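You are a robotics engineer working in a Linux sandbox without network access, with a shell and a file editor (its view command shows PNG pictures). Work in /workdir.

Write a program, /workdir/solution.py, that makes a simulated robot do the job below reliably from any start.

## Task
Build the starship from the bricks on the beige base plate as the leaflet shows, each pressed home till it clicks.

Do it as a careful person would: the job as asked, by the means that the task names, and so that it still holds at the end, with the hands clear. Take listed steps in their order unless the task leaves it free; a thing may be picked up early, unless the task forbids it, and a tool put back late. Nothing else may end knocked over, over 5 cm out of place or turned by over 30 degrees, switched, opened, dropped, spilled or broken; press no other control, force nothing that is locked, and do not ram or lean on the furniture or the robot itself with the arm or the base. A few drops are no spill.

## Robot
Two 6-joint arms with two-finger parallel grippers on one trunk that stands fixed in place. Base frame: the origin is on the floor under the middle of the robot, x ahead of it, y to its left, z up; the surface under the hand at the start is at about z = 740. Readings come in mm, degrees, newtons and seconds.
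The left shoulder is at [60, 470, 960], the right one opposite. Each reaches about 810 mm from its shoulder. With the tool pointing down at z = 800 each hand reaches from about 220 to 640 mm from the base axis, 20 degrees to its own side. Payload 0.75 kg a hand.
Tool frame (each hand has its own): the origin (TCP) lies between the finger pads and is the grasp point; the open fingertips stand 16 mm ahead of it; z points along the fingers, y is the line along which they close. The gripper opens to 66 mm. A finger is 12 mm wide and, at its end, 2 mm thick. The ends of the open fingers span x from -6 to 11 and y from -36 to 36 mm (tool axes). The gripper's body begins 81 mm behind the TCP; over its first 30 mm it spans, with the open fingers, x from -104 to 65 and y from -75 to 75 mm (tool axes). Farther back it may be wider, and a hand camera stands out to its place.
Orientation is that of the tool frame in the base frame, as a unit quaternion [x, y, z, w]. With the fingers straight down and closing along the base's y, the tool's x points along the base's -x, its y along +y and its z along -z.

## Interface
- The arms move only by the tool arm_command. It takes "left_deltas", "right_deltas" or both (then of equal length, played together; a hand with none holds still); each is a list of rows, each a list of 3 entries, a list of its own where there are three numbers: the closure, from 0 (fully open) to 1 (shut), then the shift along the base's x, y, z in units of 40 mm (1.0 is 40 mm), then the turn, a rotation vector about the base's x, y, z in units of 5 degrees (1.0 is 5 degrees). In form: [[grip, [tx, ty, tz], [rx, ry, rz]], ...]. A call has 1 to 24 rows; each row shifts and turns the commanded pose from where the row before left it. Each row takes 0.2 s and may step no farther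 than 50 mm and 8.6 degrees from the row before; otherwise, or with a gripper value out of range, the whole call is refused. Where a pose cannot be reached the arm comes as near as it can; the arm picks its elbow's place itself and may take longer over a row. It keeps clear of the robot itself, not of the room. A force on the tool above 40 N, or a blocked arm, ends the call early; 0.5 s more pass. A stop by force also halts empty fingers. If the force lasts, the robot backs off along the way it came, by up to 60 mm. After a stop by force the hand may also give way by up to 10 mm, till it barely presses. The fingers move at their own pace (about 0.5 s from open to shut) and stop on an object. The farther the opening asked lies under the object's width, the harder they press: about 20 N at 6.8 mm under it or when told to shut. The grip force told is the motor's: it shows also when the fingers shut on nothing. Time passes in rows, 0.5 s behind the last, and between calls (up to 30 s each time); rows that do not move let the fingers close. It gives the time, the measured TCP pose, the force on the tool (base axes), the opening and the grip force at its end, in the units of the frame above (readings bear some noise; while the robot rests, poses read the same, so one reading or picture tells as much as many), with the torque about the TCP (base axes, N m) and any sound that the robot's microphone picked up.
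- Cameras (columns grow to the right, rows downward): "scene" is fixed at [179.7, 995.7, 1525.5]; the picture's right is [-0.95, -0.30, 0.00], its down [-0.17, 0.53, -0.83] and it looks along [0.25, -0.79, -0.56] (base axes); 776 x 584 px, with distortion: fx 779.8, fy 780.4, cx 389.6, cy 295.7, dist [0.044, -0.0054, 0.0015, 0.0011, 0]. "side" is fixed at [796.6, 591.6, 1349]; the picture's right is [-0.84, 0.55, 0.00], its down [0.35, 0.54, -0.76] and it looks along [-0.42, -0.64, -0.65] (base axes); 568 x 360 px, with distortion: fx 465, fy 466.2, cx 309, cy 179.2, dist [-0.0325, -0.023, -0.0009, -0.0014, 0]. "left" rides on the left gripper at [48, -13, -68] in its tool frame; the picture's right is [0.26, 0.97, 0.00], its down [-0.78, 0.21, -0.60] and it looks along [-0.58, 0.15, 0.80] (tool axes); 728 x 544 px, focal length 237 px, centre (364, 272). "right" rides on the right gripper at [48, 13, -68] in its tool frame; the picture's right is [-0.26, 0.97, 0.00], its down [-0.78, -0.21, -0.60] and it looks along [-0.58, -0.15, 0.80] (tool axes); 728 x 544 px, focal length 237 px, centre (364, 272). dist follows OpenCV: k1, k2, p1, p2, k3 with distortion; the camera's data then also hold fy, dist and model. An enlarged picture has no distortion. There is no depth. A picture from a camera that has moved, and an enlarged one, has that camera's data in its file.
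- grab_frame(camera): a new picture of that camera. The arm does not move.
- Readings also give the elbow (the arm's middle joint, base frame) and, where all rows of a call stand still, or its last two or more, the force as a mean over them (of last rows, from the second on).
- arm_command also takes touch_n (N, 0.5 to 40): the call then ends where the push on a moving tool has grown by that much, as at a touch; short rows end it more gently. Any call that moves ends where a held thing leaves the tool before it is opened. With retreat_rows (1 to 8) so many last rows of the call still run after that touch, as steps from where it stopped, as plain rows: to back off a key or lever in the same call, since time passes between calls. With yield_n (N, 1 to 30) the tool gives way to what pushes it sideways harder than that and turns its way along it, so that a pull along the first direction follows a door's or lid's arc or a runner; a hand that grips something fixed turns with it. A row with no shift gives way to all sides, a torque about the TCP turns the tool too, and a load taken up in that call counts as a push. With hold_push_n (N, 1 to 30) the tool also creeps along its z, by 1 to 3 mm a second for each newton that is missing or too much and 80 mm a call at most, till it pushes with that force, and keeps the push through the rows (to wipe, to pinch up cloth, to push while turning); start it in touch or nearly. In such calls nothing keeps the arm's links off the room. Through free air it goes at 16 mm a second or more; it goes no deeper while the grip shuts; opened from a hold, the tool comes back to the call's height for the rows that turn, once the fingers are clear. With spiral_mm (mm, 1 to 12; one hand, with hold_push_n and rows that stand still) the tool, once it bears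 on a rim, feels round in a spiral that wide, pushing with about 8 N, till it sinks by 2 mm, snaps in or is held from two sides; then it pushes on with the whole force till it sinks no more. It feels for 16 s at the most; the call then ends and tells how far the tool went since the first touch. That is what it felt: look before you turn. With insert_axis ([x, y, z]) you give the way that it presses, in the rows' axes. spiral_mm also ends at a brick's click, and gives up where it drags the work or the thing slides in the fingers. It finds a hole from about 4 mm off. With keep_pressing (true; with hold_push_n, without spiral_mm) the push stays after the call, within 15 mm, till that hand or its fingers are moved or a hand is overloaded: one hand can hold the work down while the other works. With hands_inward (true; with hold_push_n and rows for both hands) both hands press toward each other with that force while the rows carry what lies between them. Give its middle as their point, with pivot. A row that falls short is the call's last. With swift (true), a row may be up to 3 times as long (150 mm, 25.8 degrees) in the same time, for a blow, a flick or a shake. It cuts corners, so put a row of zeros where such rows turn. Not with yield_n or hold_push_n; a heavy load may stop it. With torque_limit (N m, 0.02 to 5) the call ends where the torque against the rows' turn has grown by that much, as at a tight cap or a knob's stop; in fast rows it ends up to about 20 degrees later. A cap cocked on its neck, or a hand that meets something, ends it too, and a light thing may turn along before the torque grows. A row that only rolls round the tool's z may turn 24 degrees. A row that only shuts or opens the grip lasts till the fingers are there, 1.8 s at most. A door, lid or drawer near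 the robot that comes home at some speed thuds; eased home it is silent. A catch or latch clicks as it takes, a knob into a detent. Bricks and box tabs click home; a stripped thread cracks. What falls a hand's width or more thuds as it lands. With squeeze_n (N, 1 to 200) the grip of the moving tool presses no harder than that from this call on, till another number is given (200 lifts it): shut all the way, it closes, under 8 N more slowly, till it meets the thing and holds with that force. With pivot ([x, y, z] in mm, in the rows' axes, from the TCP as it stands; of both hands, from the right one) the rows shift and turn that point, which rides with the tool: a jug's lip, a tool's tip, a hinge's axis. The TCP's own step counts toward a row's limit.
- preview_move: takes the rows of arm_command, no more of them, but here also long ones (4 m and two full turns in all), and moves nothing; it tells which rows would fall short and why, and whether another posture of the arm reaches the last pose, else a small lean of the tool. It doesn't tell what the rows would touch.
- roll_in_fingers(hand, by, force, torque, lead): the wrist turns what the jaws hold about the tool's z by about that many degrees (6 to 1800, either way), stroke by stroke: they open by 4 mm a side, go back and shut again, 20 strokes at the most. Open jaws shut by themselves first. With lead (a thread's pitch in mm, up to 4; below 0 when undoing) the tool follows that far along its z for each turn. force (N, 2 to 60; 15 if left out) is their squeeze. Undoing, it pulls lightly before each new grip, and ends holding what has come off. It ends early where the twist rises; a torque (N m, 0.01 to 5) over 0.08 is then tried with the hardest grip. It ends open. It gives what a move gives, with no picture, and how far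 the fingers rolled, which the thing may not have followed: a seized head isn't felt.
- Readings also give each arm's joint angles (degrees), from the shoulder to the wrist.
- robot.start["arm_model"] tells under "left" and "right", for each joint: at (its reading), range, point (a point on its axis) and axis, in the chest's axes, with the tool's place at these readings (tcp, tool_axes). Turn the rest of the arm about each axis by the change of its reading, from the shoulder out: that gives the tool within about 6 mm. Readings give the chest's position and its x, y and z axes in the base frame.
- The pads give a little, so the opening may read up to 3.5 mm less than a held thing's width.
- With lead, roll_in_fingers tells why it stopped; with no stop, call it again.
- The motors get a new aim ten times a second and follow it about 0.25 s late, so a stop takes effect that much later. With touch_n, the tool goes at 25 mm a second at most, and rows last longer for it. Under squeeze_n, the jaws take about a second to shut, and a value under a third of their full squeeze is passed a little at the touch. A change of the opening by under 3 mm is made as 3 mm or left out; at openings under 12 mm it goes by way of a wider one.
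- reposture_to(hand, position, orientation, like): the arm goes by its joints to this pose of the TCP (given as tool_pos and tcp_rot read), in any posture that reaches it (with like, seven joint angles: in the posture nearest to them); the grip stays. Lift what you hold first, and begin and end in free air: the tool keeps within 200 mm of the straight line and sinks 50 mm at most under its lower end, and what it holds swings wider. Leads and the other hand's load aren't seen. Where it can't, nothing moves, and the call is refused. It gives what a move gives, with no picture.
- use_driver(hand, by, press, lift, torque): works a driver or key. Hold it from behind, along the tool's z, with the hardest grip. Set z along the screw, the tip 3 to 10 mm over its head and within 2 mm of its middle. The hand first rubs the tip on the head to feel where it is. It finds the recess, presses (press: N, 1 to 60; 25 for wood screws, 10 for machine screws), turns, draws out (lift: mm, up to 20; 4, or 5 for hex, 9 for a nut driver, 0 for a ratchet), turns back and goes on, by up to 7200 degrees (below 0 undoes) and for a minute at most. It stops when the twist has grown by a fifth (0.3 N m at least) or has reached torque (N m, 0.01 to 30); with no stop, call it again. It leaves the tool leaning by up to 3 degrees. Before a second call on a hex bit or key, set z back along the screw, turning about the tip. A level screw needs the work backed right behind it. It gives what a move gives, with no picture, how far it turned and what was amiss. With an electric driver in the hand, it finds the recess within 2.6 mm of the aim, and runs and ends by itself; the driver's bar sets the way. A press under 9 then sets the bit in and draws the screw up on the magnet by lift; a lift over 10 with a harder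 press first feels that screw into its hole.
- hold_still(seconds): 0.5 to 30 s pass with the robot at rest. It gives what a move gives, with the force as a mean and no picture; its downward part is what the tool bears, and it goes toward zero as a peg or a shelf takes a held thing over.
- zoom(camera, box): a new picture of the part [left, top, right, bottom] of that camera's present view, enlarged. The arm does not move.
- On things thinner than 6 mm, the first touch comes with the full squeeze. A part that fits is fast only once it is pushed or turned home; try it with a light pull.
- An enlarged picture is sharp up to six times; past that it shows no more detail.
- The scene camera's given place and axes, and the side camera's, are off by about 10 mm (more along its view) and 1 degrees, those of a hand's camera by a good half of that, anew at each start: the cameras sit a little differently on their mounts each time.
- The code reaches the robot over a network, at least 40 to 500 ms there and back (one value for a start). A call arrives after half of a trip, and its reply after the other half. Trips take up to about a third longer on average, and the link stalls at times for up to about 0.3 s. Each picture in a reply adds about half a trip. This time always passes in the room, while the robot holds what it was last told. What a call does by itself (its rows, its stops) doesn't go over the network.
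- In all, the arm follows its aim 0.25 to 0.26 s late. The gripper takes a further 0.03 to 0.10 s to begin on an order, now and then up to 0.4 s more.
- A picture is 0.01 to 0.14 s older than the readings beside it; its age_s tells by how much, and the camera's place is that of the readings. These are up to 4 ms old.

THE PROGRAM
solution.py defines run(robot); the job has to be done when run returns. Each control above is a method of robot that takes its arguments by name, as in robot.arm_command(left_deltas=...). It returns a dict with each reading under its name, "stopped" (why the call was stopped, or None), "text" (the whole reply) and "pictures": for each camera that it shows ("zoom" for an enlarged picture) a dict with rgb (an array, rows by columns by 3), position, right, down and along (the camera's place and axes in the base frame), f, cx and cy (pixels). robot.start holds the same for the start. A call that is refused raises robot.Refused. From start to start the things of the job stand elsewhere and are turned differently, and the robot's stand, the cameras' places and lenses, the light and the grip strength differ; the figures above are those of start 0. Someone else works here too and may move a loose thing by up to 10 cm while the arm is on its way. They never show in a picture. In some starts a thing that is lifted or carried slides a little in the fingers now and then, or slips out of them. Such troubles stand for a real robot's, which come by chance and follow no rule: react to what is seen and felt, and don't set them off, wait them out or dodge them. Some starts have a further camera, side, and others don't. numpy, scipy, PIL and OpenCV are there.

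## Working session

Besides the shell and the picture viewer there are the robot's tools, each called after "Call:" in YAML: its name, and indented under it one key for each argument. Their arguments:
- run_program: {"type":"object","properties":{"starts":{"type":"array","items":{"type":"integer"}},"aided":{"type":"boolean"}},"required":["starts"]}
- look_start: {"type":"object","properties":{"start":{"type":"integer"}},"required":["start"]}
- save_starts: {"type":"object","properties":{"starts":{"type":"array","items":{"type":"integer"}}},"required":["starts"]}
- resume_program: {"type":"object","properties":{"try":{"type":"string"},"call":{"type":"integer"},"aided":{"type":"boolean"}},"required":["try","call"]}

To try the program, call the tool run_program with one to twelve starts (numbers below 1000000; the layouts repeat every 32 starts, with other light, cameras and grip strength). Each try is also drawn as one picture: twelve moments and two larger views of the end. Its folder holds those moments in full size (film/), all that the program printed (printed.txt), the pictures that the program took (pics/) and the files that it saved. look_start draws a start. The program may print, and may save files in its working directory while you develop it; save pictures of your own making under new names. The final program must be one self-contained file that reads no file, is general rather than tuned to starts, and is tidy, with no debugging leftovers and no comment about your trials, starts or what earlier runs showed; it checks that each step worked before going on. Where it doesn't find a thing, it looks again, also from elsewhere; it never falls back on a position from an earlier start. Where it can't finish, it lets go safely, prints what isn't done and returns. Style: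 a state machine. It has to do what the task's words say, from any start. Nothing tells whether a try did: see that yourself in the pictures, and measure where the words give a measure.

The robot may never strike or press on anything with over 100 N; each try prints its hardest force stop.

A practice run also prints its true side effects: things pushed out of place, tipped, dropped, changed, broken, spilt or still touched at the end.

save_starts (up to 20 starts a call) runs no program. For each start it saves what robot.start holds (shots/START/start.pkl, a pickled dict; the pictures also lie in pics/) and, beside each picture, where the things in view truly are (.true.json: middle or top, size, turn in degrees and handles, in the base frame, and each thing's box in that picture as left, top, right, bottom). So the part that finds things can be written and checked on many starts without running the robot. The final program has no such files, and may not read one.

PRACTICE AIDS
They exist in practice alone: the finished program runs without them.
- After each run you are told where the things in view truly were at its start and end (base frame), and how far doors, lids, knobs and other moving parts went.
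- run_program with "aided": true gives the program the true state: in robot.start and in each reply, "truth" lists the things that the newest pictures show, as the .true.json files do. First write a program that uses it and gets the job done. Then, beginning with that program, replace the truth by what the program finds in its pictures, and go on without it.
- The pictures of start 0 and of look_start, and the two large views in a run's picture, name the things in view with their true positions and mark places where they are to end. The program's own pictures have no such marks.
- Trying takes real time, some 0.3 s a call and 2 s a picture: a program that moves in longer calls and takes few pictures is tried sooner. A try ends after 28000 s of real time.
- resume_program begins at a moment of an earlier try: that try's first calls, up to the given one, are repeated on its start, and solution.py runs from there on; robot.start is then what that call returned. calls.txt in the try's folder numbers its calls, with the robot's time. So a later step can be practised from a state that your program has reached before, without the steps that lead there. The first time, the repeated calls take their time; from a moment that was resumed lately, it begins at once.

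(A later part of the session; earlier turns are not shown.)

```bash
cd /workdir; cat src/e_finding.py; cat dev/trace.py; cat dev/mkresume.py dev/smoke.py dev/summ.py dev/ed.py
```

```text
# ---------------------------------------------------------------------------
# Finding the plate and the bricks
# ---------------------------------------------------------------------------

TABLE_Z, BOARD_Z = 740.0, 749.0
PLATE_Z = BOARD_Z + PLATE_THICKNESS
PLATE_CORNERS = box_corners((-62, -62, 0), (62, 62, 10))


def levelled(plate):
    return pose(turn(Z * heading_of(plate[:3, 0])), (*plate[:2, 3], PLATE_Z))


def from_above(picture, low, high, height, scale):
    """A map of the part of a level plane between two corners; columns run along x and rows along y."""
    size = tuple(int(n) for n in np.subtract(high, low) * scale)
    eye = np.r_[low, height - 1000.0]
    flat = Picture(np.zeros((size[1], size[0], 3), np.float32), 1000.0 * scale, (0, 0), pose(None, eye))
    grid = flat.on_level(np.dstack(np.meshgrid(np.arange(size[0]), np.arange(size[1]))), height)
    pixels = np.float32(picture.project(grid))
    flat.rgb = cv2.remap(np.float32(picture.rgb), pixels, None, cv2.INTER_LINEAR, borderMode=cv2.BORDER_REPLICATE)
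    flat.free = cv2.remap(picture.free, pixels, None, cv2.INTER_NEAREST)
    return flat


def disc(diameter):
    return cv2.getStructuringElement(cv2.MORPH_ELLIPSE, (int(diameter) | 1,) * 2)


def is_green(rgb):
    return (rgb[..., 1] > 1.12 * rgb[..., 0] + 3) & (rgb[..., 1] > rgb[..., 2])


def spot_plate(picture):
    """The plate's rough pose, as the large bright patch on the green board; None if there is none."""
    flat = from_above(picture, (200, -500), (800, 500), PLATE_Z, 1.0)
    smooth = cv2.GaussianBlur(flat.rgb, (0, 0), 1.5)
    red, green, blue = cv2.split(smooth)
    board = cv2.morphologyEx(flat.free & is_green(smooth), cv2.MORPH_OPEN, disc(9))
    if not board.any():
        return None
    within = cv2.fillConvexPoly(np.zeros_like(board), cv2.convexHull(cv2.findNonZero(board)), 1)
    patch = within & flat.free & np.uint8((red > 0.9 * green) & (red > 1.1 * blue) & (red > 90))
    patch = cv2.morphologyEx(cv2.morphologyEx(patch, cv2.MORPH_CLOSE, disc(5)), cv2.MORPH_OPEN, disc(35))
    outlines = cv2.findContours(patch, cv2.RETR_EXTERNAL, cv2.CHAIN_APPROX_NONE)[0]
    for outline in sorted(outlines, key=lambda o: abs(cv2.contourArea(o) - 4 * PLATE_HALF ** 2))[:1]:
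        middle, sides, angle = cv2.minAreaRect(outline)
        if 80 < min(sides) and max(sides) < 150:
            return pose(turn(Z * angle), flat.on_level(middle, PLATE_Z))
    return None


def swung(view, where, shift):
    """The pose swung about the eye, so that it moves by so many pixels in the view."""
    rotation = turn_onto(view.ray(view.centre), view.ray(view.centre + shift))
    return pose(rotation, view.eye - rotation @ view.eye) @ where


def track_plate(picture, parts, guess, swing=7.5):
    """Finds the plate by the grid of its studs, after it has slid by less than half a stud."""
    scale = 2.5
    view = picture.overhead(guess, 68, scale)
    maps = EdgeMaps(view, 1, int(PITCH / 2 * scale) + 1, toll=0.15)
    points, tangents, weights, detail, owner = visible_edges(view.unmasked(), parts, guess)
    points, tangents, weights = (column[detail & (owner == 0)] for column in (points, tangents, weights))
    grids = []
    for yaw in np.arange(-swing, swing + 0.1, 1.5):
        turned = guess @ pose(turn(Z * yaw))
        score, shift = maps.best_shift(apply(turned, points), tangents @ turned[:3, :3].T, weights)
        grids.append((score, guess @ pose(turn(Z * yaw), (shift[0] / scale, -shift[1] / scale, 0))))
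    grids.sort(key=lambda grid: -grid[0])
    best = Fit(guess)
    for _, where in grids[:3]:
        fit = fit_pose(picture, parts, where, [2] * 3 + [1.5] * 3, [1.0, 0.8, 0.8, 0.6, 0.4])
        best = max(best, fit, key=lambda fit: fit.share)
        if best.share > 0.75:
            break
    return best


def count_studs(picture, parts, fit, guess, doubt=0.03):
    """Moves a fit by whole studs to where the plate's edges, and the guess, agree best with it."""
    fits = {(0, 0): fit}

    def worth(move):
        if move not in fits:
            fits[move] = rate_pose(picture, parts, fit.pose @ pose(None, (PITCH * move[0], PITCH * move[1], 0)))
        return fits[move].score - doubt * np.square(difference(fits[move].pose, guess)[:2]).sum()

    move = (0, 0)
    for _ in range(5):
        move = max([(move[0] + a, move[1] + b) for a, b in ((0, 0), (1, 0), (-1, 0), (0, 1), (0, -1))], key=worth)
    return fit_pose(picture, parts, fits[move].pose, [2] * 3 + [1.5] * 3, [0.6, 0.4])


def search_plate(picture, parts, guess, reach):
    """Finds the plate by its outline, within so many mm and about a third as many degrees of a guess."""
    scale = min(1.6, 70 / reach)
    view = picture.aimed(guess[:3, 3], 85 + reach, scale)
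    maps, found = EdgeMaps(view, 3, int(reach * scale)), []
    for yaw, lift in itertools.product(np.arange(-int(reach / 8), int(reach / 8) + 1) * 2.5, (-0.3, 0, 0.3)):
        where = nudged(guess, np.r_[lift * reach * unit(view.eye - guess[:3, 3]), 0, 0, yaw])
        points, tangents, weights, _, _ = visible_edges(view.unmasked(), parts, where, details=False)
        score, shift = maps.best_shift(apply(where, points), tangents @ where[:3, :3].T, weights)
        found.append((score, swung(view, where, shift)))
    best, loose = Fit(guess), [20] * 3 + [4] * 3
    for _, where in sorted(found, key=lambda entry: -entry[0])[:3]:
        where = fit_pose(picture, parts, where, loose, [4, 2.5, 1.5], details=False).pose
        fit = fit_pose(picture, parts, where, loose, [2.5, 1.5, 1.0, 0.6, 0.4])
        if fit.share < 0.7:
            fit = max(fit, track_plate(picture, parts, where, 3.0), key=lambda f: f.score)
        best = max(best, count_studs(picture, parts, fit, where), key=lambda f: f.score)
        if best.share > 0.6 and best.outline > 0.7:
            break
    return best


def resting_downs(shape):
    """The directions, in a brick's frame, that point down when it rests on a level surface; upright first."""
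    if shape.form == "slope":
        return [-Z, Y, -Y, -X, unit((HEIGHT - LIP + STUD_HEIGHT, 0, (shape.length - 1) * PITCH + 1.5))]
    return [-Z, Z, Y] + [X] * (shape.length > 2)


def nearest_down(shape, down):
    """The way of resting that is nearest to a direction in the brick's frame."""
    downs = [d * sign for d in resting_downs(shape) for sign in ([1] if shape.form == "slope" else [1, -1])]
    if shape.form == "round":
        downs.append(unit(down * (1, 1, 0)))
    elif shape.symmetry == 4:
        downs += [X, -X]
    return max(downs, key=lambda d: d @ down)


def roll_out(shape, downs):
    """What points down, in its own frame, once a brick that is let go with these pointing down has come to rest."""
    spokes = shape.extremes - shape.mass_centre
    for _ in range(45):
        lowest = spokes[(downs @ spokes.T).argmax(-1)]
        downs = unit(downs - 0.05 * unit(lowest - downs * dot(lowest, downs)[..., None]))
    return downs


def rotations_of(shape, downs, leans=(np.eye(3),), step=10):
    for down, lean in itertools.product(downs, leans):
        full = 360 // shape.symmetry if abs(down[2]) > 0.999 else 360
        for yaw in range(0, full, step):
            yield lean @ turn(Z * yaw) @ turn_onto(down, -Z)


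class Matcher:
    """Tries shapes in many attitudes on the part of a picture around a spot."""
    LEANS = [turn(turn(Z * direction) @ X * angle) for angle, step in ((17, 45), (33, 30)) for direction in range(0, 360, step)]

    def __init__(self, picture, spot, reach, others):
        """others: the bricks, as (shape, pose), that are known already."""
        scale = min(2.2, picture.scale_at(spot), 36 / reach)
        self.others = [(s, where, 0.0) for s, where in others if np.linalg.norm(where[:3, 3] - spot) < 50 + reach]
        beside = [apply(where, s.corners) for s, where, _ in self.others
                  if np.linalg.norm(where[:2, 3] - spot[:2]) > s.high[0] + 2]
        self.spot, self.view = spot, picture.aimed(spot, 30 + reach, scale).without(beside, 0.0)
        self.maps = EdgeMaps(self.view, 2, int(reach * scale))
        self.fine = picture.aimed(spot, 32 + reach, min(7.0, picture.scale_at(spot)))
        self.waiting, self.fits = {}, {}

    def offer(self, shape, rotations):
        for rotation in rotations:
            where = pose(rotation, self.spot)
            points, tangents, weights, _ = shape.edges(apply(inverse(where), self.view.eye))
            score, shift = self.maps.best_shift(apply(where, points), tangents @ rotation.T, weights)
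            self.waiting.setdefault(shape, []).append((score, swung(self.view, where, shift)))

    def refine(self, shape, where, reaches=(1.8, 1.2, 0.8, 0.5, 0.4)):
        fit = fit_pose(self.fine, [(shape, np.eye(4))], where, [6] * 3 + [8] * 3, reaches, self.others)
        if any(other.contains(apply(inverse(at), fit.pose[:3, 3]), 1.0) or shape.contains(apply(inverse(fit.pose), at[:3, 3]), 1.0)
               for other, at, _ in self.others):
            fit = Fit(where)
        self.fits[shape] = max(self.fits.get(shape, fit), fit, key=lambda f: f.score)

    def take_offers(self, shape, count):
        offers = sorted(self.waiting[shape], key=lambda offer: -offer[0])
        self.waiting[shape] = offers[count:]
        for _, where in offers[:count]:
            self.refine(shape, where)

    def leader(self):
        return max(self.fits, key=lambda shape: self.fits[shape].score)

    def extend(self, short):
        """A fit may cover only a part of a longer brick, so the longer ones are tried from its ends."""
        where = self.fits[short].pose
        for shape, yaw in itertools.product(SHAPES.values(), range(0, 360, 90 if short.length == 2 else 180)):
            if shape.length > short.length:
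                self.refine(shape, where @ pose(turn(Z * yaw)) @ pose(None, X * (shape.length - short.length) * PITCH / 2))

    def search(self, leaning):
        """Tries all bricks lying flat; if need be then the given ones leaning, first upright and then any way up."""
        for shapes, downs, leans, keep in ((SHAPES.values(), slice(None), [np.eye(3)], 4),
                                           (leaning, slice(1), self.LEANS, 8), (leaning, slice(1, None), self.LEANS, 12)):
            for shape in shapes:
                self.offer(shape, rotations_of(shape, resting_downs(shape)[downs], leans, 10 if keep < 12 else 15))
                self.take_offers(shape, keep)
            shape = self.leader()
            self.take_offers(shape, 4 if self.fits[shape].sure else 16)
            self.refine(shape, self.fits[shape].pose, (1.2, 0.8, 0.8, 0.5, 0.4))
            if self.fits[shape].share > 0.5:
                self.extend(shape)
            shape = self.leader()
            fit = self.fits[shape]
            if fit.sure or fit.share < 0.3 or not leaning:
                break
        return shape, fit


def calibrate_joints(arms, views, plate):
    """Sets the arms' joint offsets so that all views (arm, joints, plate as seen) agree on one level plate.

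    Returns the plate's pose and each view's misfit in mm.
    """
    def plate_of(values):
        return pose(turn(Z * values[-1]), (*values[-3:-1], PLATE_Z))

    def misfits(values):
        rows = []
        for arm, joints, seen in views:
            offsets = values[6 * arms.index(arm):][:6]
            rows.append(difference(arm.chain.tool(joints + offsets) @ arm.mount @ seen, plate_of(values)))
        return np.array(rows) * [1, 1, 1, 3, 3, 3]

    start = np.r_[np.ravel([arm.offsets for arm in arms]), plate[:2, 3], heading_of(plate[:3, 0])]
    values = least_squares(lambda v: np.r_[misfits(v).ravel(), v[:-3] / 2.5], start, loss="soft_l1", f_scale=2.0).x
    for k, arm in enumerate(arms):
        arm.offsets = values[6 * k:6 * k + 6]
    return plate_of(values), np.linalg.norm(misfits(values), axis=1)


# ---- development only: logging ----
import pickle, time, traceback
np.set_printoptions(precision=1, suppress=True, linewidth=220)
LOG = open('log.txt', 'w'); PICS = []; T0 = time.time(); CALLS = [0]; TAG = ['']; B = [None]; STATS = Counter()
STOP_AFTER = 99; SNAPS = {}; RESUME = None
def log(*a):
    print('[%d]' % CALLS[0], *a, file=LOG); LOG.flush()
def wrap_(cls, name):
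    def deco(f):
        inner = getattr(cls, name)
        def g(self, *a, **k): return f(inner, self, *a, **k)
        g.__name__ = name; setattr(cls, name, g)
    return deco
def bname(b): return '%s %s' % (b.colour, b.shape.name)
def tilt_of(T): return np.degrees(np.arctan2(-T[2, 0], -T[2, 2]))
def scene_state():
    b = B[0]; s = b.scene
    return dict(plate=s.plate, built=[LEAFLET.index(p) for p in s.built], bricks=[(k.colour, k.shape.name, k.pose) for k in s.bricks], held=b.held, cell=b.cell, loaded=b.arm.loaded,
                brick=b.plan and (b.plan.brick.colour, b.plan.brick.shape.name, b.plan.brick.pose))
@wrap_(Arm, 'zoom')
def _(inner, self, box):
    p = inner(self, box)
    PICS.append(dict(n=CALLS[0], side=self.side, focal=p.focal, centre=p.centre, camera=p.camera, tool=self.tool, opening=self.opening,
                     joints=self.joints.copy(), offsets=self.offsets.copy(), mount=self.mount.copy(), tag=TAG[0], before=scene_state()))
    return p
@wrap_(Arm, 'note')
def _(inner, self, reply):
    if reply is not self.robot.start: CALLS[0] += 1
    inner(self, reply)
    if reply.get('heard'): log('     HEARD', reply['heard'])
    if reply.get('stopped'): log('     STOPPED', reply['stopped'][:110]); STATS['stop'] += 1
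    extra = {k: v for k, v in reply.items() if not k.startswith(('left', 'right', 'chest', 'text', 'time', 'truth', 'pictures', 'arm_model', 'heard', 'stop')) and v}
    if extra: log('     reply', str(extra)[:300])
    for line in reply.get('text', '').split('\n'):
        key = ''.join(c for c in line[:40] if c.isalpha())
        if key not in SEEN or 'short' in line or 'reach' in line: SEEN.add(key); log('     text', line[:200])
SEEN = set()
@wrap_(Arm, 'travel')
def _(inner, self, target, *a):
    r = inner(self, target, *a); m = self.miss(target, TIPS)
    if np.linalg.norm(m[:3]) > 6 or np.linalg.norm(m[3:]) > 3: log('     travel miss', m, 'joints', self.joints.round())
    return r
@wrap_(Arm, 'settle')
def _(inner, self, target, point, *a, **k):
    n = CALLS[0]; r = inner(self, target, point, *a, **k); log('   settle', r, CALLS[0] - n, self.miss(target, point)); return r
@wrap_(Arm, 'push')
def _(inner, self, force, *a, **k):
    r = inner(self, force, *a, **k); log('   push', force, 'F', self.reading('force')); return r
@wrap_(Arm, 'slide')
def _(inner, self, point, shift):
    j, P = self.joints, apply(self.tool, point); r = inner(self, point, shift); b = B[0]; C = (b.scene.plate @ b.cell)[:3, :3] * np.r_[b.corner, 1]
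    log('      slide meant', (shift @ C)[:2], 'got', (apply(self.tool, point) - P) @ C, 'joints', np.int32(100 * (self.joints - j))); return r
MOVES = []
@wrap_(Arm, 'follow')
def _(inner, self, path, **kw):
    start, st = self.joints.copy(), self.slack.state.copy(); r = inner(self, path, **kw)
    MOVES.append(dict(n=CALLS[0], side=self.side, start=start, path=np.array(path), aim=self.aim.copy(), end=self.joints.copy(), kw=kw, ok=r, slack=st, tag=TAG[0], F=self.reading('force'), loaded=self.loaded)); return r
@wrap_(Planner, 'low_corners')
def _(inner, self, arm, held, part, cell):
    r = inner(self, arm, held, part, cell); T = self.scene.plate @ cell @ inverse(held)
    log('   corners', [tuple(map(int, c)) for c in r], 'tilt %d heading %d bearing %d' % (tilt_of(T), heading_of(-T[:3, 0]), arm.chain.bearing(T[:3, 3])), 'J', arm.joints_for(T).round(), 'away', (self.scene.away_from_neighbour(part) @ cell[:3, :2]).round()); return r
@wrap_(Arm, 'calibrate_camera')
def _(inner, self):
    r = inner(self); log('   camera', r, difference(self.mount, self.told_mount)); return r
@wrap_(Scene, 'identify')
def _(inner, self, picture, spot, reach, known=None, leaning=()):
    t = time.process_time(); r = inner(self, picture, spot, reach, known, leaning); m = next(m for m in PICS[::-1] if m['camera'] is picture.camera and m['centre'][0] == picture.centre[0] and m['focal'] == picture.focal)
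    m.update(spot=spot, reach=reach, found=r and (r.colour, r.shape.name, r.pose))
    log('   id', m['n'], spot.round(), 'none' if r is None else '%s %.2f %s down %s' % (bname(r), r.share, r.pose[:3, 3] - spot, -r.pose[2, :3]), '%.1fs' % (time.process_time() - t))
    return r
@wrap_(Builder, 'track')
def _(inner, self, picture, guess):
    old = self.scene.plate; r = inner(self, picture, guess); f = rate_pose(picture, self.scene.parts(), self.scene.plate)
    d = difference(self.scene.plate @ self.cell, old @ self.cell); d[:3] = d[:3] @ ((old @ self.cell)[:3, :3] * np.r_[self.corner, 1])
    PICS[-1].update(plate=self.scene.plate); TRACK[0] = 'pl %.2f %.2f %s' % (f.share, f.outline, d[[0, 1, 2, 5]]) + (' LOST' * (not r))
    return r
TRACK = ['']
@wrap_(Builder, 'measure_hold')
def _(inner, self, guesses=(), blockers=()):
    old = self.held; r = inner(self, guesses, blockers); PICS[-1].update(fit=self.arm.tool @ self.held); d = difference(self.held, old)
    if guesses or not r or np.abs(d).max() > 0: log('   hold', r, '%.2f' % self.plan.brick.share, d, 'y %.2f' % self.held[1, 3], 'w', self.arm.opening, self.arm.reading('grip_force'))
    return r
@wrap_(Seat, '__init__')
def _(inner, s, place, where, eye):
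    inner(s, place, where, eye); b = B[0]; PICS[-1].update(fit=where); o = s.offset(pivot_of(b.plan.brick.shape, b.corner)) * np.r_[b.corner, 1]
    log('   %-8s out [%.2f %.2f] h %.2f' % (TAG[0], *o), 'rot', turn_of(s.pose[:3, :3]), 'mid h %.2f mis %.2f' % (s.height, s.misfit(1.0)) if s.tilt < 6 else '', 'b %.2f' % b.plan.brick.share, TRACK[0], 'Fz', b.arm.reading('force')[2])
@wrap_(Builder, 'find_plate')
def _(inner, self):
    old = self.scene.plate; r = inner(self); log('   find_plate', r is not None, difference(self.scene.plate, old)); return r
@wrap_(Planner, 'setting_down')
def _(inner, self, arm, *a):
    r = inner(self, arm, *a); log('   setting_down %.1f' % r[0], r[1][:3, 3].round(), 'tilt %d heading %d' % (tilt_of(r[1]), heading_of(-r[1][:3, 0]))); return r
def traced(name):
    @wrap_(Builder, name)
    def _(inner, self):
        B[0] = self; TAG[0] = name; STATS[name] += 1; p = self.plan; info = ''; SNAPS.setdefault(CALLS[0], (name, freeze(self)))
        if name in ('inspect', 'grasp'):
            T = p.brick.pose @ p.askew
            info = '%s for %s at %s: %s cost %.1f%s tilt %d heading %d twist %d opening %d' % (bname(p.brick), p.part and p.part.step, p.brick.pose[:3, 3].round(), p.arm.side, p.cost, '!' * int(p.cramped), tilt_of(T), heading_of(-T[:3, 0]), np.linalg.norm(difference(p.held, p.askew)[3:]), p.opening)
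            if name == 'grasp': info += ' corr %s' % self.correction
        if name == 'approach': info = 'cost %.1f' % self.planner.placing(self.arm, inverse(self.held)[None], p.part)[0][0]
        if name == 'choose':
            info = 'built %d, loose %d' % (len(self.scene.built), len(self.scene.bricks))
            if self.home is not None: info += ' drift %s' % difference(self.scene.plate, self.home)[[0, 1, 5]]
            if len(self.scene.built) >= STOP_AFTER: return self.finish
        if name == 'survey': info = '%s %s' % (self.arms[0].offsets, self.arms[1].offsets)
        if name not in ('hook', 'level', 'press', 'verify', 'weigh'): log(name.upper(), 't=%d' % self.arm.reply['time'], info)
        r = inner(self)
        if name == 'lay_out':
            log('   home', difference(self.home, self.scene.plate), 'cost %.1f' % self.planner.plate_cost(self.home), 'missing', [bname(p) for p in LEAFLET if sum(same_kind(p, b) for b in self.scene.bricks) < sum(same_kind(p, q) for q in LEAFLET)])
            s = self.scene; pickle.dump((s.board, s.rim, s.clutter, s.ground, s.board_corners), open('scene.pkl', 'wb'))
        return r
for name_ in 'calibrate_cameras calibrate_arms survey identify lay_out search choose inspect grasp missed weigh set_down dropped approach land hook level press release verify tamp finish'.split(): traced(name_)
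import builtins
def print(*a, **k):
    if str(a[0]).startswith('Not done'): STATS['not done'] += 1
    else: builtins.print(*a, **k)
def run(robot):
    if RESUME:
        name, data, big = pickle.loads(zlib.decompress(base64.b64decode(RESUME))); b = thaw(data, big, robot); CALLS[0] = RESUME_CALL
        first = getattr(b, FIRST or name); log('resumed; joints off by', np.array(b.arm.reading('joint angles'))[Chain.MOVING] - b.arm.joints, list(robot.start))
        def once(): del b.calibrate_cameras; return first()
        b.calibrate_cameras = once
    else: b = Builder(robot)
    B[0] = b
    try: b.run()
    except Exception: log(traceback.format_exc()); print('CRASH', traceback.format_exc()[-300:])
    finally:
        pickle.dump((SNAPS, zlib.compress(pickle.dumps({n: getattr(b.scene, n) for n in BIG}))), open('snaps.pkl', 'wb')); pickle.dump(PICS, open('pics.pkl', 'wb')); pickle.dump(MOVES, open('moves.pkl', 'wb'))
        line = 'built %d t=%d real=%d ' % (len(b.scene.built), b.arm.reply['time'], time.time() - T0) + ' '.join('%s=%d' % (k, STATS[k]) for k in 'grasp missed set_down dropped search land hook level press tamp stop'.split())
        log(line); print(line)
"""mkresume.py RUN_START CALL [first state]: writes dev/_resume.py"""
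from env import *
exec(open('/workdir/dev/snap.py').read())
run_,call=sys.argv[1],int(sys.argv[2]); folder='/workdir/runs/'+run_; first=sys.argv[3] if len(sys.argv)>3 else None
if os.path.exists(folder+'/snaps.pkl'):
    snaps,big=pickle.load(open(folder+'/snaps.pkl','rb')); name,data=snaps[call]; big=pickle.loads(zlib.decompress(big))
else:
    class R: start=pickle.load(open('/workdir/shots/%s/start.pkl'%run_.split('start')[1],'rb'))
    b=Builder(R()); metas=[m for m in pickle.load(open(folder+'/pics.pkl','rb'))]; moves=pickle.load(open(folder+'/moves.pkl','rb'))
    m=[m for m in metas if m['n']<=call][-1]; after=next(k for k in metas if k['n']>call)['before']
    for a in b.arms:
        last=[k for k in metas if k['n']<=call and k['side']==a.side][-1]; mv=[k for k in moves if k['n']<=call and k['side']==a.side][-1]
        a.offsets=[k for k in metas if k['side']==a.side][-1]['offsets']; a.mount=last['mount']; a.joints=last['joints']; a.aim=mv['aim']; a.slack.state=mv['slack']; a.opening=last['opening']; a.set_opening(a.opening)
        if a.side==m['side']: b.arm=a
    s=b.scene; s.board,s.rim,s.clutter,s.ground,s.board_corners=pickle.load(open(folder+'/scene.pkl','rb'))
    s.plate=after['plate']; s.built=[LEAFLET[k] for k in after['built']]; s.bricks=[Brick(c,SHAPES[n],p) for c,n,p in after['bricks']]; b.held,b.cell=after['held'],after['cell']; b.home=levelled(s.plate); b.corner=CORNERS[0]
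    c,n,p=after['brick']; part=min((q for q in LEAFLET if q.shape.name==n),key=lambda q:np.linalg.norm(q.cell[:3,3]-b.cell[:3,3]))
    b.plan=Plan(b.arm,Brick(c,SHAPES[n],p),part,inverse(b.held),inverse(b.held),24,0,False)
    name,data,big=first,freeze(b),{n:getattr(s,n) for n in BIG}
open('/workdir/dev/_resume.py','w').write('\nRESUME_CALL, FIRST = %d, %r\nRESUME = %r\n'%(call,first,base64.b64encode(zlib.compress(pickle.dumps((name,data,big)))).decode()))
print(name,len(data),os.path.getsize('/workdir/dev/_resume.py'))
import pickle,os,sys,types
os.chdir('/tmp'); src=open('/workdir/solution.py').read(); m=types.ModuleType('s'); sys.modules['s']=m; exec(compile(src,'s','exec'),m.__dict__); globals().update({k:v for k,v in m.__dict__.items() if k[:2]!='__'})
st=pickle.load(open('/workdir/shots/6/start.pkl','rb'))
class R:
    start=st; t=0
    class Refused(Exception): pass
    def arm_command(self,**k): R.t+=0.1; return dict(st,stopped=None,time=R.t)
    reposture_to=arm_command
    def zoom(self,camera,box): return dict(pictures={'zoom':st['pictures'][camera]},time=R.t)
b=Builder(R()); B[0]=b; b.scene.plate=pose(None,(460,100,752.2)); b.cell=LEAFLET[1].cell; b.held=inverse(pose(tool_rotation(0),(0,0,14))); b.scene.built=[LEAFLET[0]]; b.corner=CORNERS[0]
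b.plan=Plan(b.arm,Brick('white',SHAPES['2x4'],np.eye(4)),LEAFLET[1],None,None,0,0,False); b.arm.loaded=True; b.home=b.scene.plate
print(b.watch(), b.watch(True), b.measure_hold([b.held,b.held])); b.arm.loaded=False
b.spots=[np.array([400.,200,752]),np.array([450.,250,752])]; print(b.identify().__name__, b.choose().__name__); print(open('/tmp/log.txt').read()[-500:])
"""summ.py RUN_START... : one line for each grasp"""
import re,sys,glob
def lines(run): return [l.rstrip() for l in open('/workdir/runs/%s/log.txt'%run)]
def summary(run):
    out=[];cur=None;t=0
    for l in lines(run):
        m=re.match(r'\[(\d+)\] +(.*)',l)
        if not m: continue
        n,s=int(m[1]),m[2]; k=s.split(' ')[0]
        if (x:=re.search(r' t=(\d+)',s)): t=int(x[1])
        if k=='GRASP':
            x=re.search(r't=\d+ (.*) for (\w+) at .*: (\w)\w* cost (\S+) tilt (\S+) heading \S+ twist (\d+)',s)
            cur=['%4d t%4d %-15s %2s %s c%-4s t%-3s%s'%(n,t,x[1].replace('dark grey','dk').replace(' slope','S'),x[2][:2],x[3],x[4],x[5],' tw'+x[6] if x[6]!='0' else '')]; out.append(cur)
        elif k in('SEARCH','LAY_OUT','FINISH'): cur=['%4d t%4d %s'%(n,t,k)]; out.append(cur)
        elif cur is None: continue
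        elif k=='corners': cur.append('T'+re.search(r'tilt (\S+)',s)[1])
        elif k=='LAND': cur.append(' L')
        elif k=='slide': cur.append('h')
        elif k=='level': cur.append('v')
        elif k=='push' and float(s.split()[1])>3: cur.append(' '+s.split()[1])
        elif k=='HEARD': cur.append('*' if 'click' in s else '{%s}'%s[6:])
        elif k=='STOPPED': cur.append('!')
        elif k=='hold' and 'False' in s: cur.append('(nohold)')
        elif 'LOST' in s: cur.append('(LOST)')
        elif k=='verify': cur.append(' |%s|'%(re.search(r'mid h (\S+)',s) or [0,'tilted'])[1])
        elif k in('TAMP','SET_DOWN','MISSED','DROPPED') or k.isupper() and k not in('CHOOSE','INSPECT','APPROACH','RELEASE','SURVEY','IDENTIFY'): cur.append(' '+k)
        elif k=='home': cur.append(' '+s[s.index('cost'):])
    return [''.join(c[:1]+[' ']+c[1:]) for c in out]
if __name__=='__main__':
    for pat in sys.argv[1:]:
        for f in sorted(glob.glob('/workdir/runs/'+pat)):
            run=f.split('/')[-1]; w=re.findall(r'hold True.* w \S+ (\S+)','\n'.join(lines(run))); print('==',run,'grip',w[:1]); print('\n'.join(summary(run)))
def sub(path, old, new):
    path = '/workdir/' + path; s = open(path).read(); assert s.count(old) == 1, (path, old, s.count(old)); open(path, 'w').write(s.replace(old, new))
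def between(path, first, last, new):
    """replace from the line starting with first up to (not including) the line starting with last"""
    path = '/workdir/' + path; s = open(path).read(); assert s.count(first) == 1, (first, s.count(first)); a = s.index(first); b = s.index(last, a + 1) if last else len(s)
    open(path, 'w').write(s[:a] + new + s[b:])
```

```bash
cd /workdir; ls -t dev | head -12; ls -t runs | head -4; f=$(ls -t dev/exp*.py | head -1); echo $f; cat $f; cat runs/029*/log.txt | cut -c1-170 | head -70; python3 dev/summ.py 028_start24 028_start3
```

```text
ident3.py
col5.py
col4.py
trace.py
_resume.py
exp15.py
mkresume.py
snap.py
summ.py
ident2.py
smoke.py
ident1.py
029_start5
028_start14
028_start24
028_start3
dev/exp15.py

def probe(self):
    """tamp on the slope's face, then re-grip and rock"""
    arm, shape = self.arm, self.plan.brick.shape
    rotation = inverse(self.held)[:3, :3]
    corners = np.array([[x, 0, TIP] for x in TIP_X])
    place = self.scene.plate @ self.cell
    arm.glide(shifted(arm.tool, Z * 10))
    for x in (0.0, 7.0):
        tips = corners @ rotation.T
        normal = unit([6.4, 0, 16]); point = corners[(tips @ normal).argmin()]
        top = np.r_[x, 0, HEIGHT / 2 - 0.4 * (x + 4.1)]
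        target = place @ pose(rotation, top - rotation @ point)
        arm.move_fingers(6.4)
        arm.glide(shifted(target, Z * 6), stride=8)
        arm.settle(shifted(target, Z * 4), point, np.array([1.5, 1.2, 2.5, 3, 3, 5]), rounds=4)
        arm.glide(shifted(target, -Z * 2), stride=3, learn=False)
        for force in (15, 24, 31, 35):
            arm.push(force, point); log('at', apply(inverse(place) @ arm.tool, point)); arm.look(around(place[:3, 3], 30, 30))
        arm.push(0, point, pause=0)
        arm.glide(shifted(target, Z * 34), stride=10, learn=False)
        arm.move_fingers(44.0)
        self.verify(); place = self.scene.plate @ self.cell
    log('REGRIP')
    target = place @ inverse(self.held)
    arm.move_fingers(26.0); arm.glide(backed_off(target, 12), stride=5); arm.settle(backed_off(target, 10), TIPS, np.array([1.5, 1.5, 2, 3, 3, 5]), rounds=3); arm.glide(target, stride=4)
    arm.settle(target, TIPS, np.array([1.5, 1.5, 0.9, 3, 3, 5]), rounds=4); arm.move_fingers(0.0); self.watch()
    point = apply(self.held, BOTTOM)
    for force, angle in ((10, 3), (10, 6), (10, 10), (15, 15), (22, 3)):
        arm.push(force, point, pause=0); arm.wiggle(point, angle * (arm.tool @ self.held)[:3, 0]); log('rocked', angle); self.watch()
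    arm.push(2, point); self.let_go(26.0)
    return None
Builder.probe = probe
[293] resumed; joints off by [-0. -0.  0. -0.  0.  0.] ['stopped', 'text', 'time', 'left_tool_pos', 'left_tcp_rot', 'left_force', 'left_ft_torque', 'left_grip_width', 'le
[294]      text time: 572.7
[294]      text left_tool_pos: [294.1, 399.2, 985.8]
[294]      text left_tcp_rot: [-0.044, 0.999, -0.028, 0.0]
[294]      text left_force: [-0.8, -0.1, -0.3]
[294]      text left_mean force: [-0.12, -0.09, 0.06]
[294]      text left_ft_torque: [-0.02, -0.02, -0.02]
[294]      text left_grip_width: 65.9
[294]      text left_grip_force: 0.0
[294]      text left_joint angles: [14.3, -20.4, 0.0, 125.2, 3.2, 74.3, 18.5]
[294]      text left_elbow: [13.3, 482.0, 1262.0]
[294]      text right_tool_pos: [480.8, -48.7, 822.6]
[294]      text right_tcp_rot: [0.792, 0.577, 0.183, -0.079]
[294]      text right_force: [3.4, 3.3, -3.2]
[294]      text right_mean force: [3.1, 3.07, -3.09]
[294]      text right_ft_torque: [0.11, -0.08, -0.05]
[294]      text right_grip_width: 43.5
[294]      text right_grip_force: 0.0
[294]      text right_joint angles: [42.9, 43.5, 0.0, 72.1, 9.4, 42.5, 145.0]
[294]      text right_elbow: [243.1, -300.2, 1136.2]
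[294]      text right joints allow a turn about the tool's z of: [30.0, -320.0]
[294]      text chest position: [0.0, -0.0, 960.1]
[294]      text chest axes: [[1.0, 0.0, 0.0], [0.0, 1.0, 0.0], [0.0, 0.0, 1.0]]
[294]      text stops so far: 2, the hardest at 50 N
[297]    settle True 1 [-0.6 -0.9 -0.6 -0.2  0.4  0.3]
[299]    push 15 F [4.2, 3.2, 13.2]
[299] at [ 2.3 -0.7  2.7]
[300]      text 2.50 times; it has an f, cx and cy of its own
[301]      HEARD click
[301]      text heard: click
[301]    push 24 F [0.8, 0.4, 22.5]
[301] at [ 2.4 -0.4  2.2]
[303]    push 31 F [3.3, 3.2, 29.1]
[303] at [ 2.3 -0.1  1.9]
[305]    push 35 F [2.3, 4.0, 33.8]
[305] at [ 2.3 -0.1  1.8]
[307]    push 0 F [-4.2, -3.2, 0.7]
[310]    verify   out [-0.48 0.14] h -0.63 rot [ 0.7  2.7 -0. ] mid h -0.26 mis 0.36 b 1.00 pl 0.81 0.92 [-0.8  0.7  0.   0.1] Fz -2.5
[312]    settle True 0 [-0.3 -0.4 -1.   0.4 -0.2 -0.1]
[314]    push 15 F [-1.2, -1.5, 11.6]
[314] at [ 7.8  0.7 -0.4]
[316]    push 24 F [4.6, 4.8, 20.7]
[316] at [ 7.4  1.  -0.8]
[318]    push 31 F [-0.2, 1.6, 27.3]
[318] at [ 6.4  1.8 -1. ]
[320]    push 35 F [-0.4, 0.5, 30.6]
[320] at [ 5.7  2.3 -1. ]
[322]    push 0 F [-1.4, -2.5, 0.2]
[325]    verify   out [-0.36 0.10] h -0.18 rot [ 0.1 -0.3  0.3] mid h -0.23 mis 0.11 b 1.00 pl 0.83 0.91 [-3.8  1.7 -0.1  0.7] Fz -2.0
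[325] REGRIP
[329]    settle True 2 [ 0.9  0.4  0.8  0.7 -0.2  0.7]
[330]    settle True 0 [-0.1 -0.6 -0.2  0.1 -0.   0.3]
[333]    hold True 0.69 [-0.3  0.1 -1.8  1.  -2.6 -0.3] y -0.03 w 14.7 32.7
[333]    verify   out [-0.40 0.12] h 1.25 rot [0.7 2.5 0.2] mid h 1.57 mis 0.44 b 0.69 pl 0.76 0.82 [ 0.1 -0.1 -0.  -0. ] Fz 2.2
[334]    push 10 F [-0.5, 0.0, 7.9]
[335]      HEARD pop
[335]      text heard: pop
[335] rocked 3
[337]    hold True 0.78 [-0.5 -0.1  0.9 -0.5 -1.   0. ] y -0.15 w 14.7 33.0
[337]    verify   out [-0.60 0.06] h -0.56 rot [ 0.4  3.9 -0.2] mid h 0.01 mis 0.54 b 0.78 pl 0.76 0.82 [-1.1  0.7 -0.1  0.7] Fz 7.0
[338]    push 10 F [-0.9, 0.1, 7.6]
[339]      HEARD click, pop
[339]      text heard: click, pop
[339] rocked 6
[341]    hold True 0.83 [-0.1 -0.1 -0.3 -0.2 -0.7 -0.3] y -0.20 w 14.7 32.5
[341]    verify   out [-0.85 0.11] h -0.91 rot [ 0.3  5.4 -0.4] mid h -0.10 mis 0.76 b 0.83 pl 0.75 0.82 [-1.4  0.6  0.   0.9] Fz 7.9
[342]    push 10 F [-0.2, 0.5, 6.6]
[343]      HEARD click, pop
[343] rocked 10
[345]    hold True 0.95 [-0.3 -0.   0.2 -0.2 -0.7 -0. ] y -0.23 w 14.7 32.7
== 028_start24 grip ['33.0']
  93 t 178 LAY_OUT  cost 2.1 missing []
  96 t 208 dk 2x4           2 r c5.9  t14  T16 Lhhv 15 22* |0.03|
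 135 t 256 dk 2x4           2 r c10.9 t-5   SET_DOWN
 151 t 281 dk 2x4           2 r c4.5  t14  T14 Lhhhhhv 15 22* |0.64|
 198 t 334 white 2x3S       3 r c9.1  t20  T19 Lhv 15 22* |2.28|
 232 t 376 white 2x4        4 r c0.9  t0   T0 Lhv 15 22* 28 |-0.11|
 270 t 418 white 2x4        4 r c1.6  t4   T4 Lhhhv 15 22* |-0.19|
 311 t 468 red 2x2S         5 r c4.4  t10  T8 Lhhhhh Lhv 15* |-0.59|
 362 t 531 red 2x2S         5 r c6.6  t-13  SET_DOWN
 378 t 557 red 2x2S         5 r c3.2  t9   T10 Lhhhv 15* |-0.27|
 415 t 604 grey 2x6         6 r c1.6  t0   T0 Lhv 15{pop} 22* |-0.38|
 453 t 656 grey 2x6         6 l c11.3 t14   SET_DOWN
 473 t 692 grey 2x6         6 r c2.5  t0   T0 Lhv 15 22 |0.09| TAMP 24* 31 |-0.43|
 524 t 753 white 2x3        7 r c3.1  t10  T9 Lhv 15 22* |0.84|
 562 t 803 black 2x2        7 l c10.0 t0    SET_DOWN
 584 t 839 black 2x2        7 r c4.3  t10  T10 Lhv 15* |1.18|
 617 t 883 white 2x2S       8 l c12.4 t15   SET_DOWN
 635 t 915 white 2x2S       8 r c4.6  t14  T14 Lhv 15* |1.44|
 667 t 958 black round      9 r c2.1  t4   T5 Lhhv 15* |1.61|
 703 t1005 black round      9 l c9.5  t0    SET_DOWN
 721 t1038 black round      9 r c2.9  t0   T0 Lhv 15 |0.80| TAMP* 24 |0.51|
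 765 t1097 red 2x4         10 l c8.0  t0    SET_DOWN
 785 t1131 red 2x4         10 r c1.6  t4   T4 Lhv 15 22 |0.14| TAMP 24 31 37*! 46 |0.05|
 840 t1198 blue 2x2S       11 l c10.1 t0    SET_DOWN
 863 t1236 blue 2x2S       11 r c3.5  t10  T10 Lhhv 15* |0.62|
 896 t1279 red 2x2S        12 r c7.5  t0    SET_DOWN
 916 t1313 red 2x2S        12 r c1.2  t0   T0 Lhv 15* |0.35|
 948 t1357 red 2x2S        12 l c8.4  t0    SET_DOWN
 970 t1392 red 2x2S        12 r c2.5  t5   T5 Lhv* 15 |1.67|
1004 t1439 white 2x3S      13 l c9.2  t5    SET_DOWN
1022 t1472 white 2x3S      13 r c1.3  t4   T4 Lhv 15* 22 |2.15|
1054 t1509 FINISH 
== 028_start3 grip ['27.8']
 122 t 256 LAY_OUT  cost 1.6 missing ['dark grey 2x4', 'dark grey 2x4', 'red 2x2 slope', 'red 2x2 slope', 'red 2x2 slope', 'red 2x2 slope']
 125 t 293 dk 2x4           2 r c0.8  t0   T0 Lhv 15 22* |0.02|
 161 t 334 SEARCH 
 175 t 366 dk 2x4           2 r c3.2  t9   T10 Lhhv 15 22* |0.46|
 214 t 413 white 2x3S       3 r c6.9  t15  T13 Lhhv 15* |2.44|
 248 t 456 white 2x4        4 r c2.1  t0   T0 Lhv 15 22 |-0.22| TAMP* 24 |0.08|
 294 t 509 white 2x4        4 r c10.3 t14  tw14 T14 Lhhv 15 22 |0.46| TAMP 24* 31 |-0.40|
 346 t 570 red 2x2S         5 r c6.8  t-9  T-9 Lhhv 15* |-0.17|
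 384 t 625 red 2x2S         5 l c11.0 t0    SET_DOWN
 404 t 660 red 2x2S         5 r c5.0  t15  T16 Lhhv* 15 |-0.58|
 440 t 705 grey 2x6         6 r c1.1  t0   T0 Lv 15 22{pop} |0.16| TAMP 24 31* 37 |0.06|
 486 t 763 SEARCH 
 522 t 836 grey 2x6         6 l c10.0 t0    SET_DOWN
 546 t 874 grey 2x6         6 r c4.1  t10  T9 Lhv 15 22{pop} |0.63| TAMP* 24 |-0.56|
 595 t 933 white 2x3        7 r c2.7  t10  T10 Lhhv 15 22* |3.25|
 639 t 986 black 2x2        7 l c10.2 t0    SET_DOWN
 658 t1018 black 2x2        7 r c4.8  t5   T4 Lhv* 15{pop} |0.07|
 692 t1060 white 2x2S       8 r c4.0  t10  T9 Lhhhvvv 15* |0.31|
 738 t1127 black round      9 l c9.4  t0    SET_DOWN
 759 t1163 black round      9 r c4.1  t5   T4 Lhhv 15 22* |0.63|
 798 t1212 black round      9 r c58.6! t5   T4 Lhv 15 |0.61| TAMP 24 31 37*! 46 |0.89|
 847 t1276 red 2x4         10 l c12.7 t29   SET_DOWN
 865 t1308 red 2x4         10 r c2.0  t5   T5 Lh*v 15 |1.18|
 896 t1351 blue 2x2S       11 l c15.1 t30   SET_DOWN
 919 t1387 blue 2x2S       11 r c2.6  t10  T12 Lhhv 15* |0.74|
 959 t1438 red 2x2S        12 l c7.3  t0    SET_DOWN
 978 t1471 red 2x2S        12 r c1.0  t0   T0 Lhv* 15 |0.76|
1013 t1519 red 2x2S        12 l c15.8 t30   SET_DOWN
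1032 t1553 red 2x2S        12 r c2.5  t4   T4 Lhhhv 15* |0.31|
1070 t1604 white 2x3S      13 l c7.7  t0    SET_DOWN
1089 t1637 white 2x3S      13 r c2.1  t5   T5 Lhhhhh Lhhhhh Lh
1148 t1701 FINISH  SET_DOWN
```

```bash
cd /workdir/dev; cat ident3.py; cat see.py | head -40; python3 see.py -c2 028_start14 68 961 && cp /tmp/v.png /tmp/v1.png; python3 see.py -c2 028_start3 108 && cp /tmp/v.png /tmp/v2.png; grep -n "id 68 \|id 961 " ../runs/028_start14/log.txt; grep -n "id 108 " ../runs/028_start3/log.txt
```

```text
from lab import *
def scene_of(m):
    sc=Scene(); b=m['before']; sc.plate=b['plate']; sc.built=[LEAFLET[k] for k in b['built']]; sc.bricks=[Brick(c,SHAPES[n],p) for c,n,p in b['bricks']]
    known=None
    if m['tag']!='identify':
        c,n,p=b['brick']; known=next((k for k in sc.bricks if np.allclose(k.pose,p)),None) or Brick(c,SHAPES[n],p)
    return sc,known
if __name__=='__main__':
  for run,ns in (('028_start14',(68,563,559,961,567)),('028_start8',(63,265)),('028_start3',(108,118,117))):
    for m in sightings(run):
        if m['n'] in ns:
            p=picture_of(m); sc,known=scene_of(m)
            mt=Matcher(p,m['spot'],m['reach'],sc.solids(known)); sh,f=mt.search(()); print('   ',sh.name,'%.2f %.2f %.0f'%(f.share,f.weakest,f.score),{k:round(float(v),1) for k,v in colour_misfits(mt.fine,sh,f.pose).items()})
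            t=time.time(); b=sc.identify(p,m['spot'],m['reach'],known,[known.shape] if known else ()); print(run,m['n'],m['true'] and m['true'][0],b and (b.colour,b.shape.name,round(b.share,2),-b.pose[2,:3],round(part_in_view(p,b.shape,b.pose,[]),2)),'%.1fs'%(time.time()-t))
"""see.py RUN_START n1 n2 ... : pictures of a run with the fits drawn in"""
from env import *
def parts_of(m): return [(PLATE,np.eye(4))]+[(LEAFLET[k].shape,LEAFLET[k].cell) for k in m['before']['built']]
def overlay(m,plain=False):
    p=picture_of(m); im=np.clip(p.rgb[...,::-1],0,255).astype(np.uint8).copy()
    if plain: return im
    if 'plate' in m: draw(p,parts_of(m),m['plate'],im,(255,255,0))
    if 'fit' in m: draw(p.unmasked(),[(SHAPES[m['before']['brick'][1]],np.eye(4))],m['fit'],im)
    if m.get('found'): draw(p,[(SHAPES[m['found'][1]],np.eye(4))],m['found'][2],im)
    if 'spot' in m: cv2.circle(im,tuple(np.int32(p.project(m['spot']))),4,(0,255,255),1)
    return im
def metas(name): return {m['n']:m for m in run_pics('/workdir/runs/'+name)}
if __name__=='__main__':
    ims=[];L=[]; plain='-p' in sys.argv; cols=3; scale=0.66
    for a in sys.argv[1:]:
        if a.startswith('-c'): cols=int(a[2:]); scale=min(1,2/cols)
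        elif a=='-p': pass
        elif '_' in a: M=metas(a); run=a
        else: m=M[int(a)]; ims.append(overlay(m,plain)); L.append('%s %s %s'%(run.split('start')[1],a,m['tag']))
    mont(ims,'/tmp/v.png',cols,scale,L)
37:[68]    id 68 [ 577. -239.  754.] white 2x4 0.90 [-10.4  -1.   -1.4] down [ 0.  0. -1.] 1.5s
585:[961]    id 961 [382. -19. 754.] none 1.9s
48:[108]    id 108 [ 473. -359.  754.] black 2x2 0.81 [10.7  7.9  0.9] down [-0.1  0.2 -1. ] 1.6s
```

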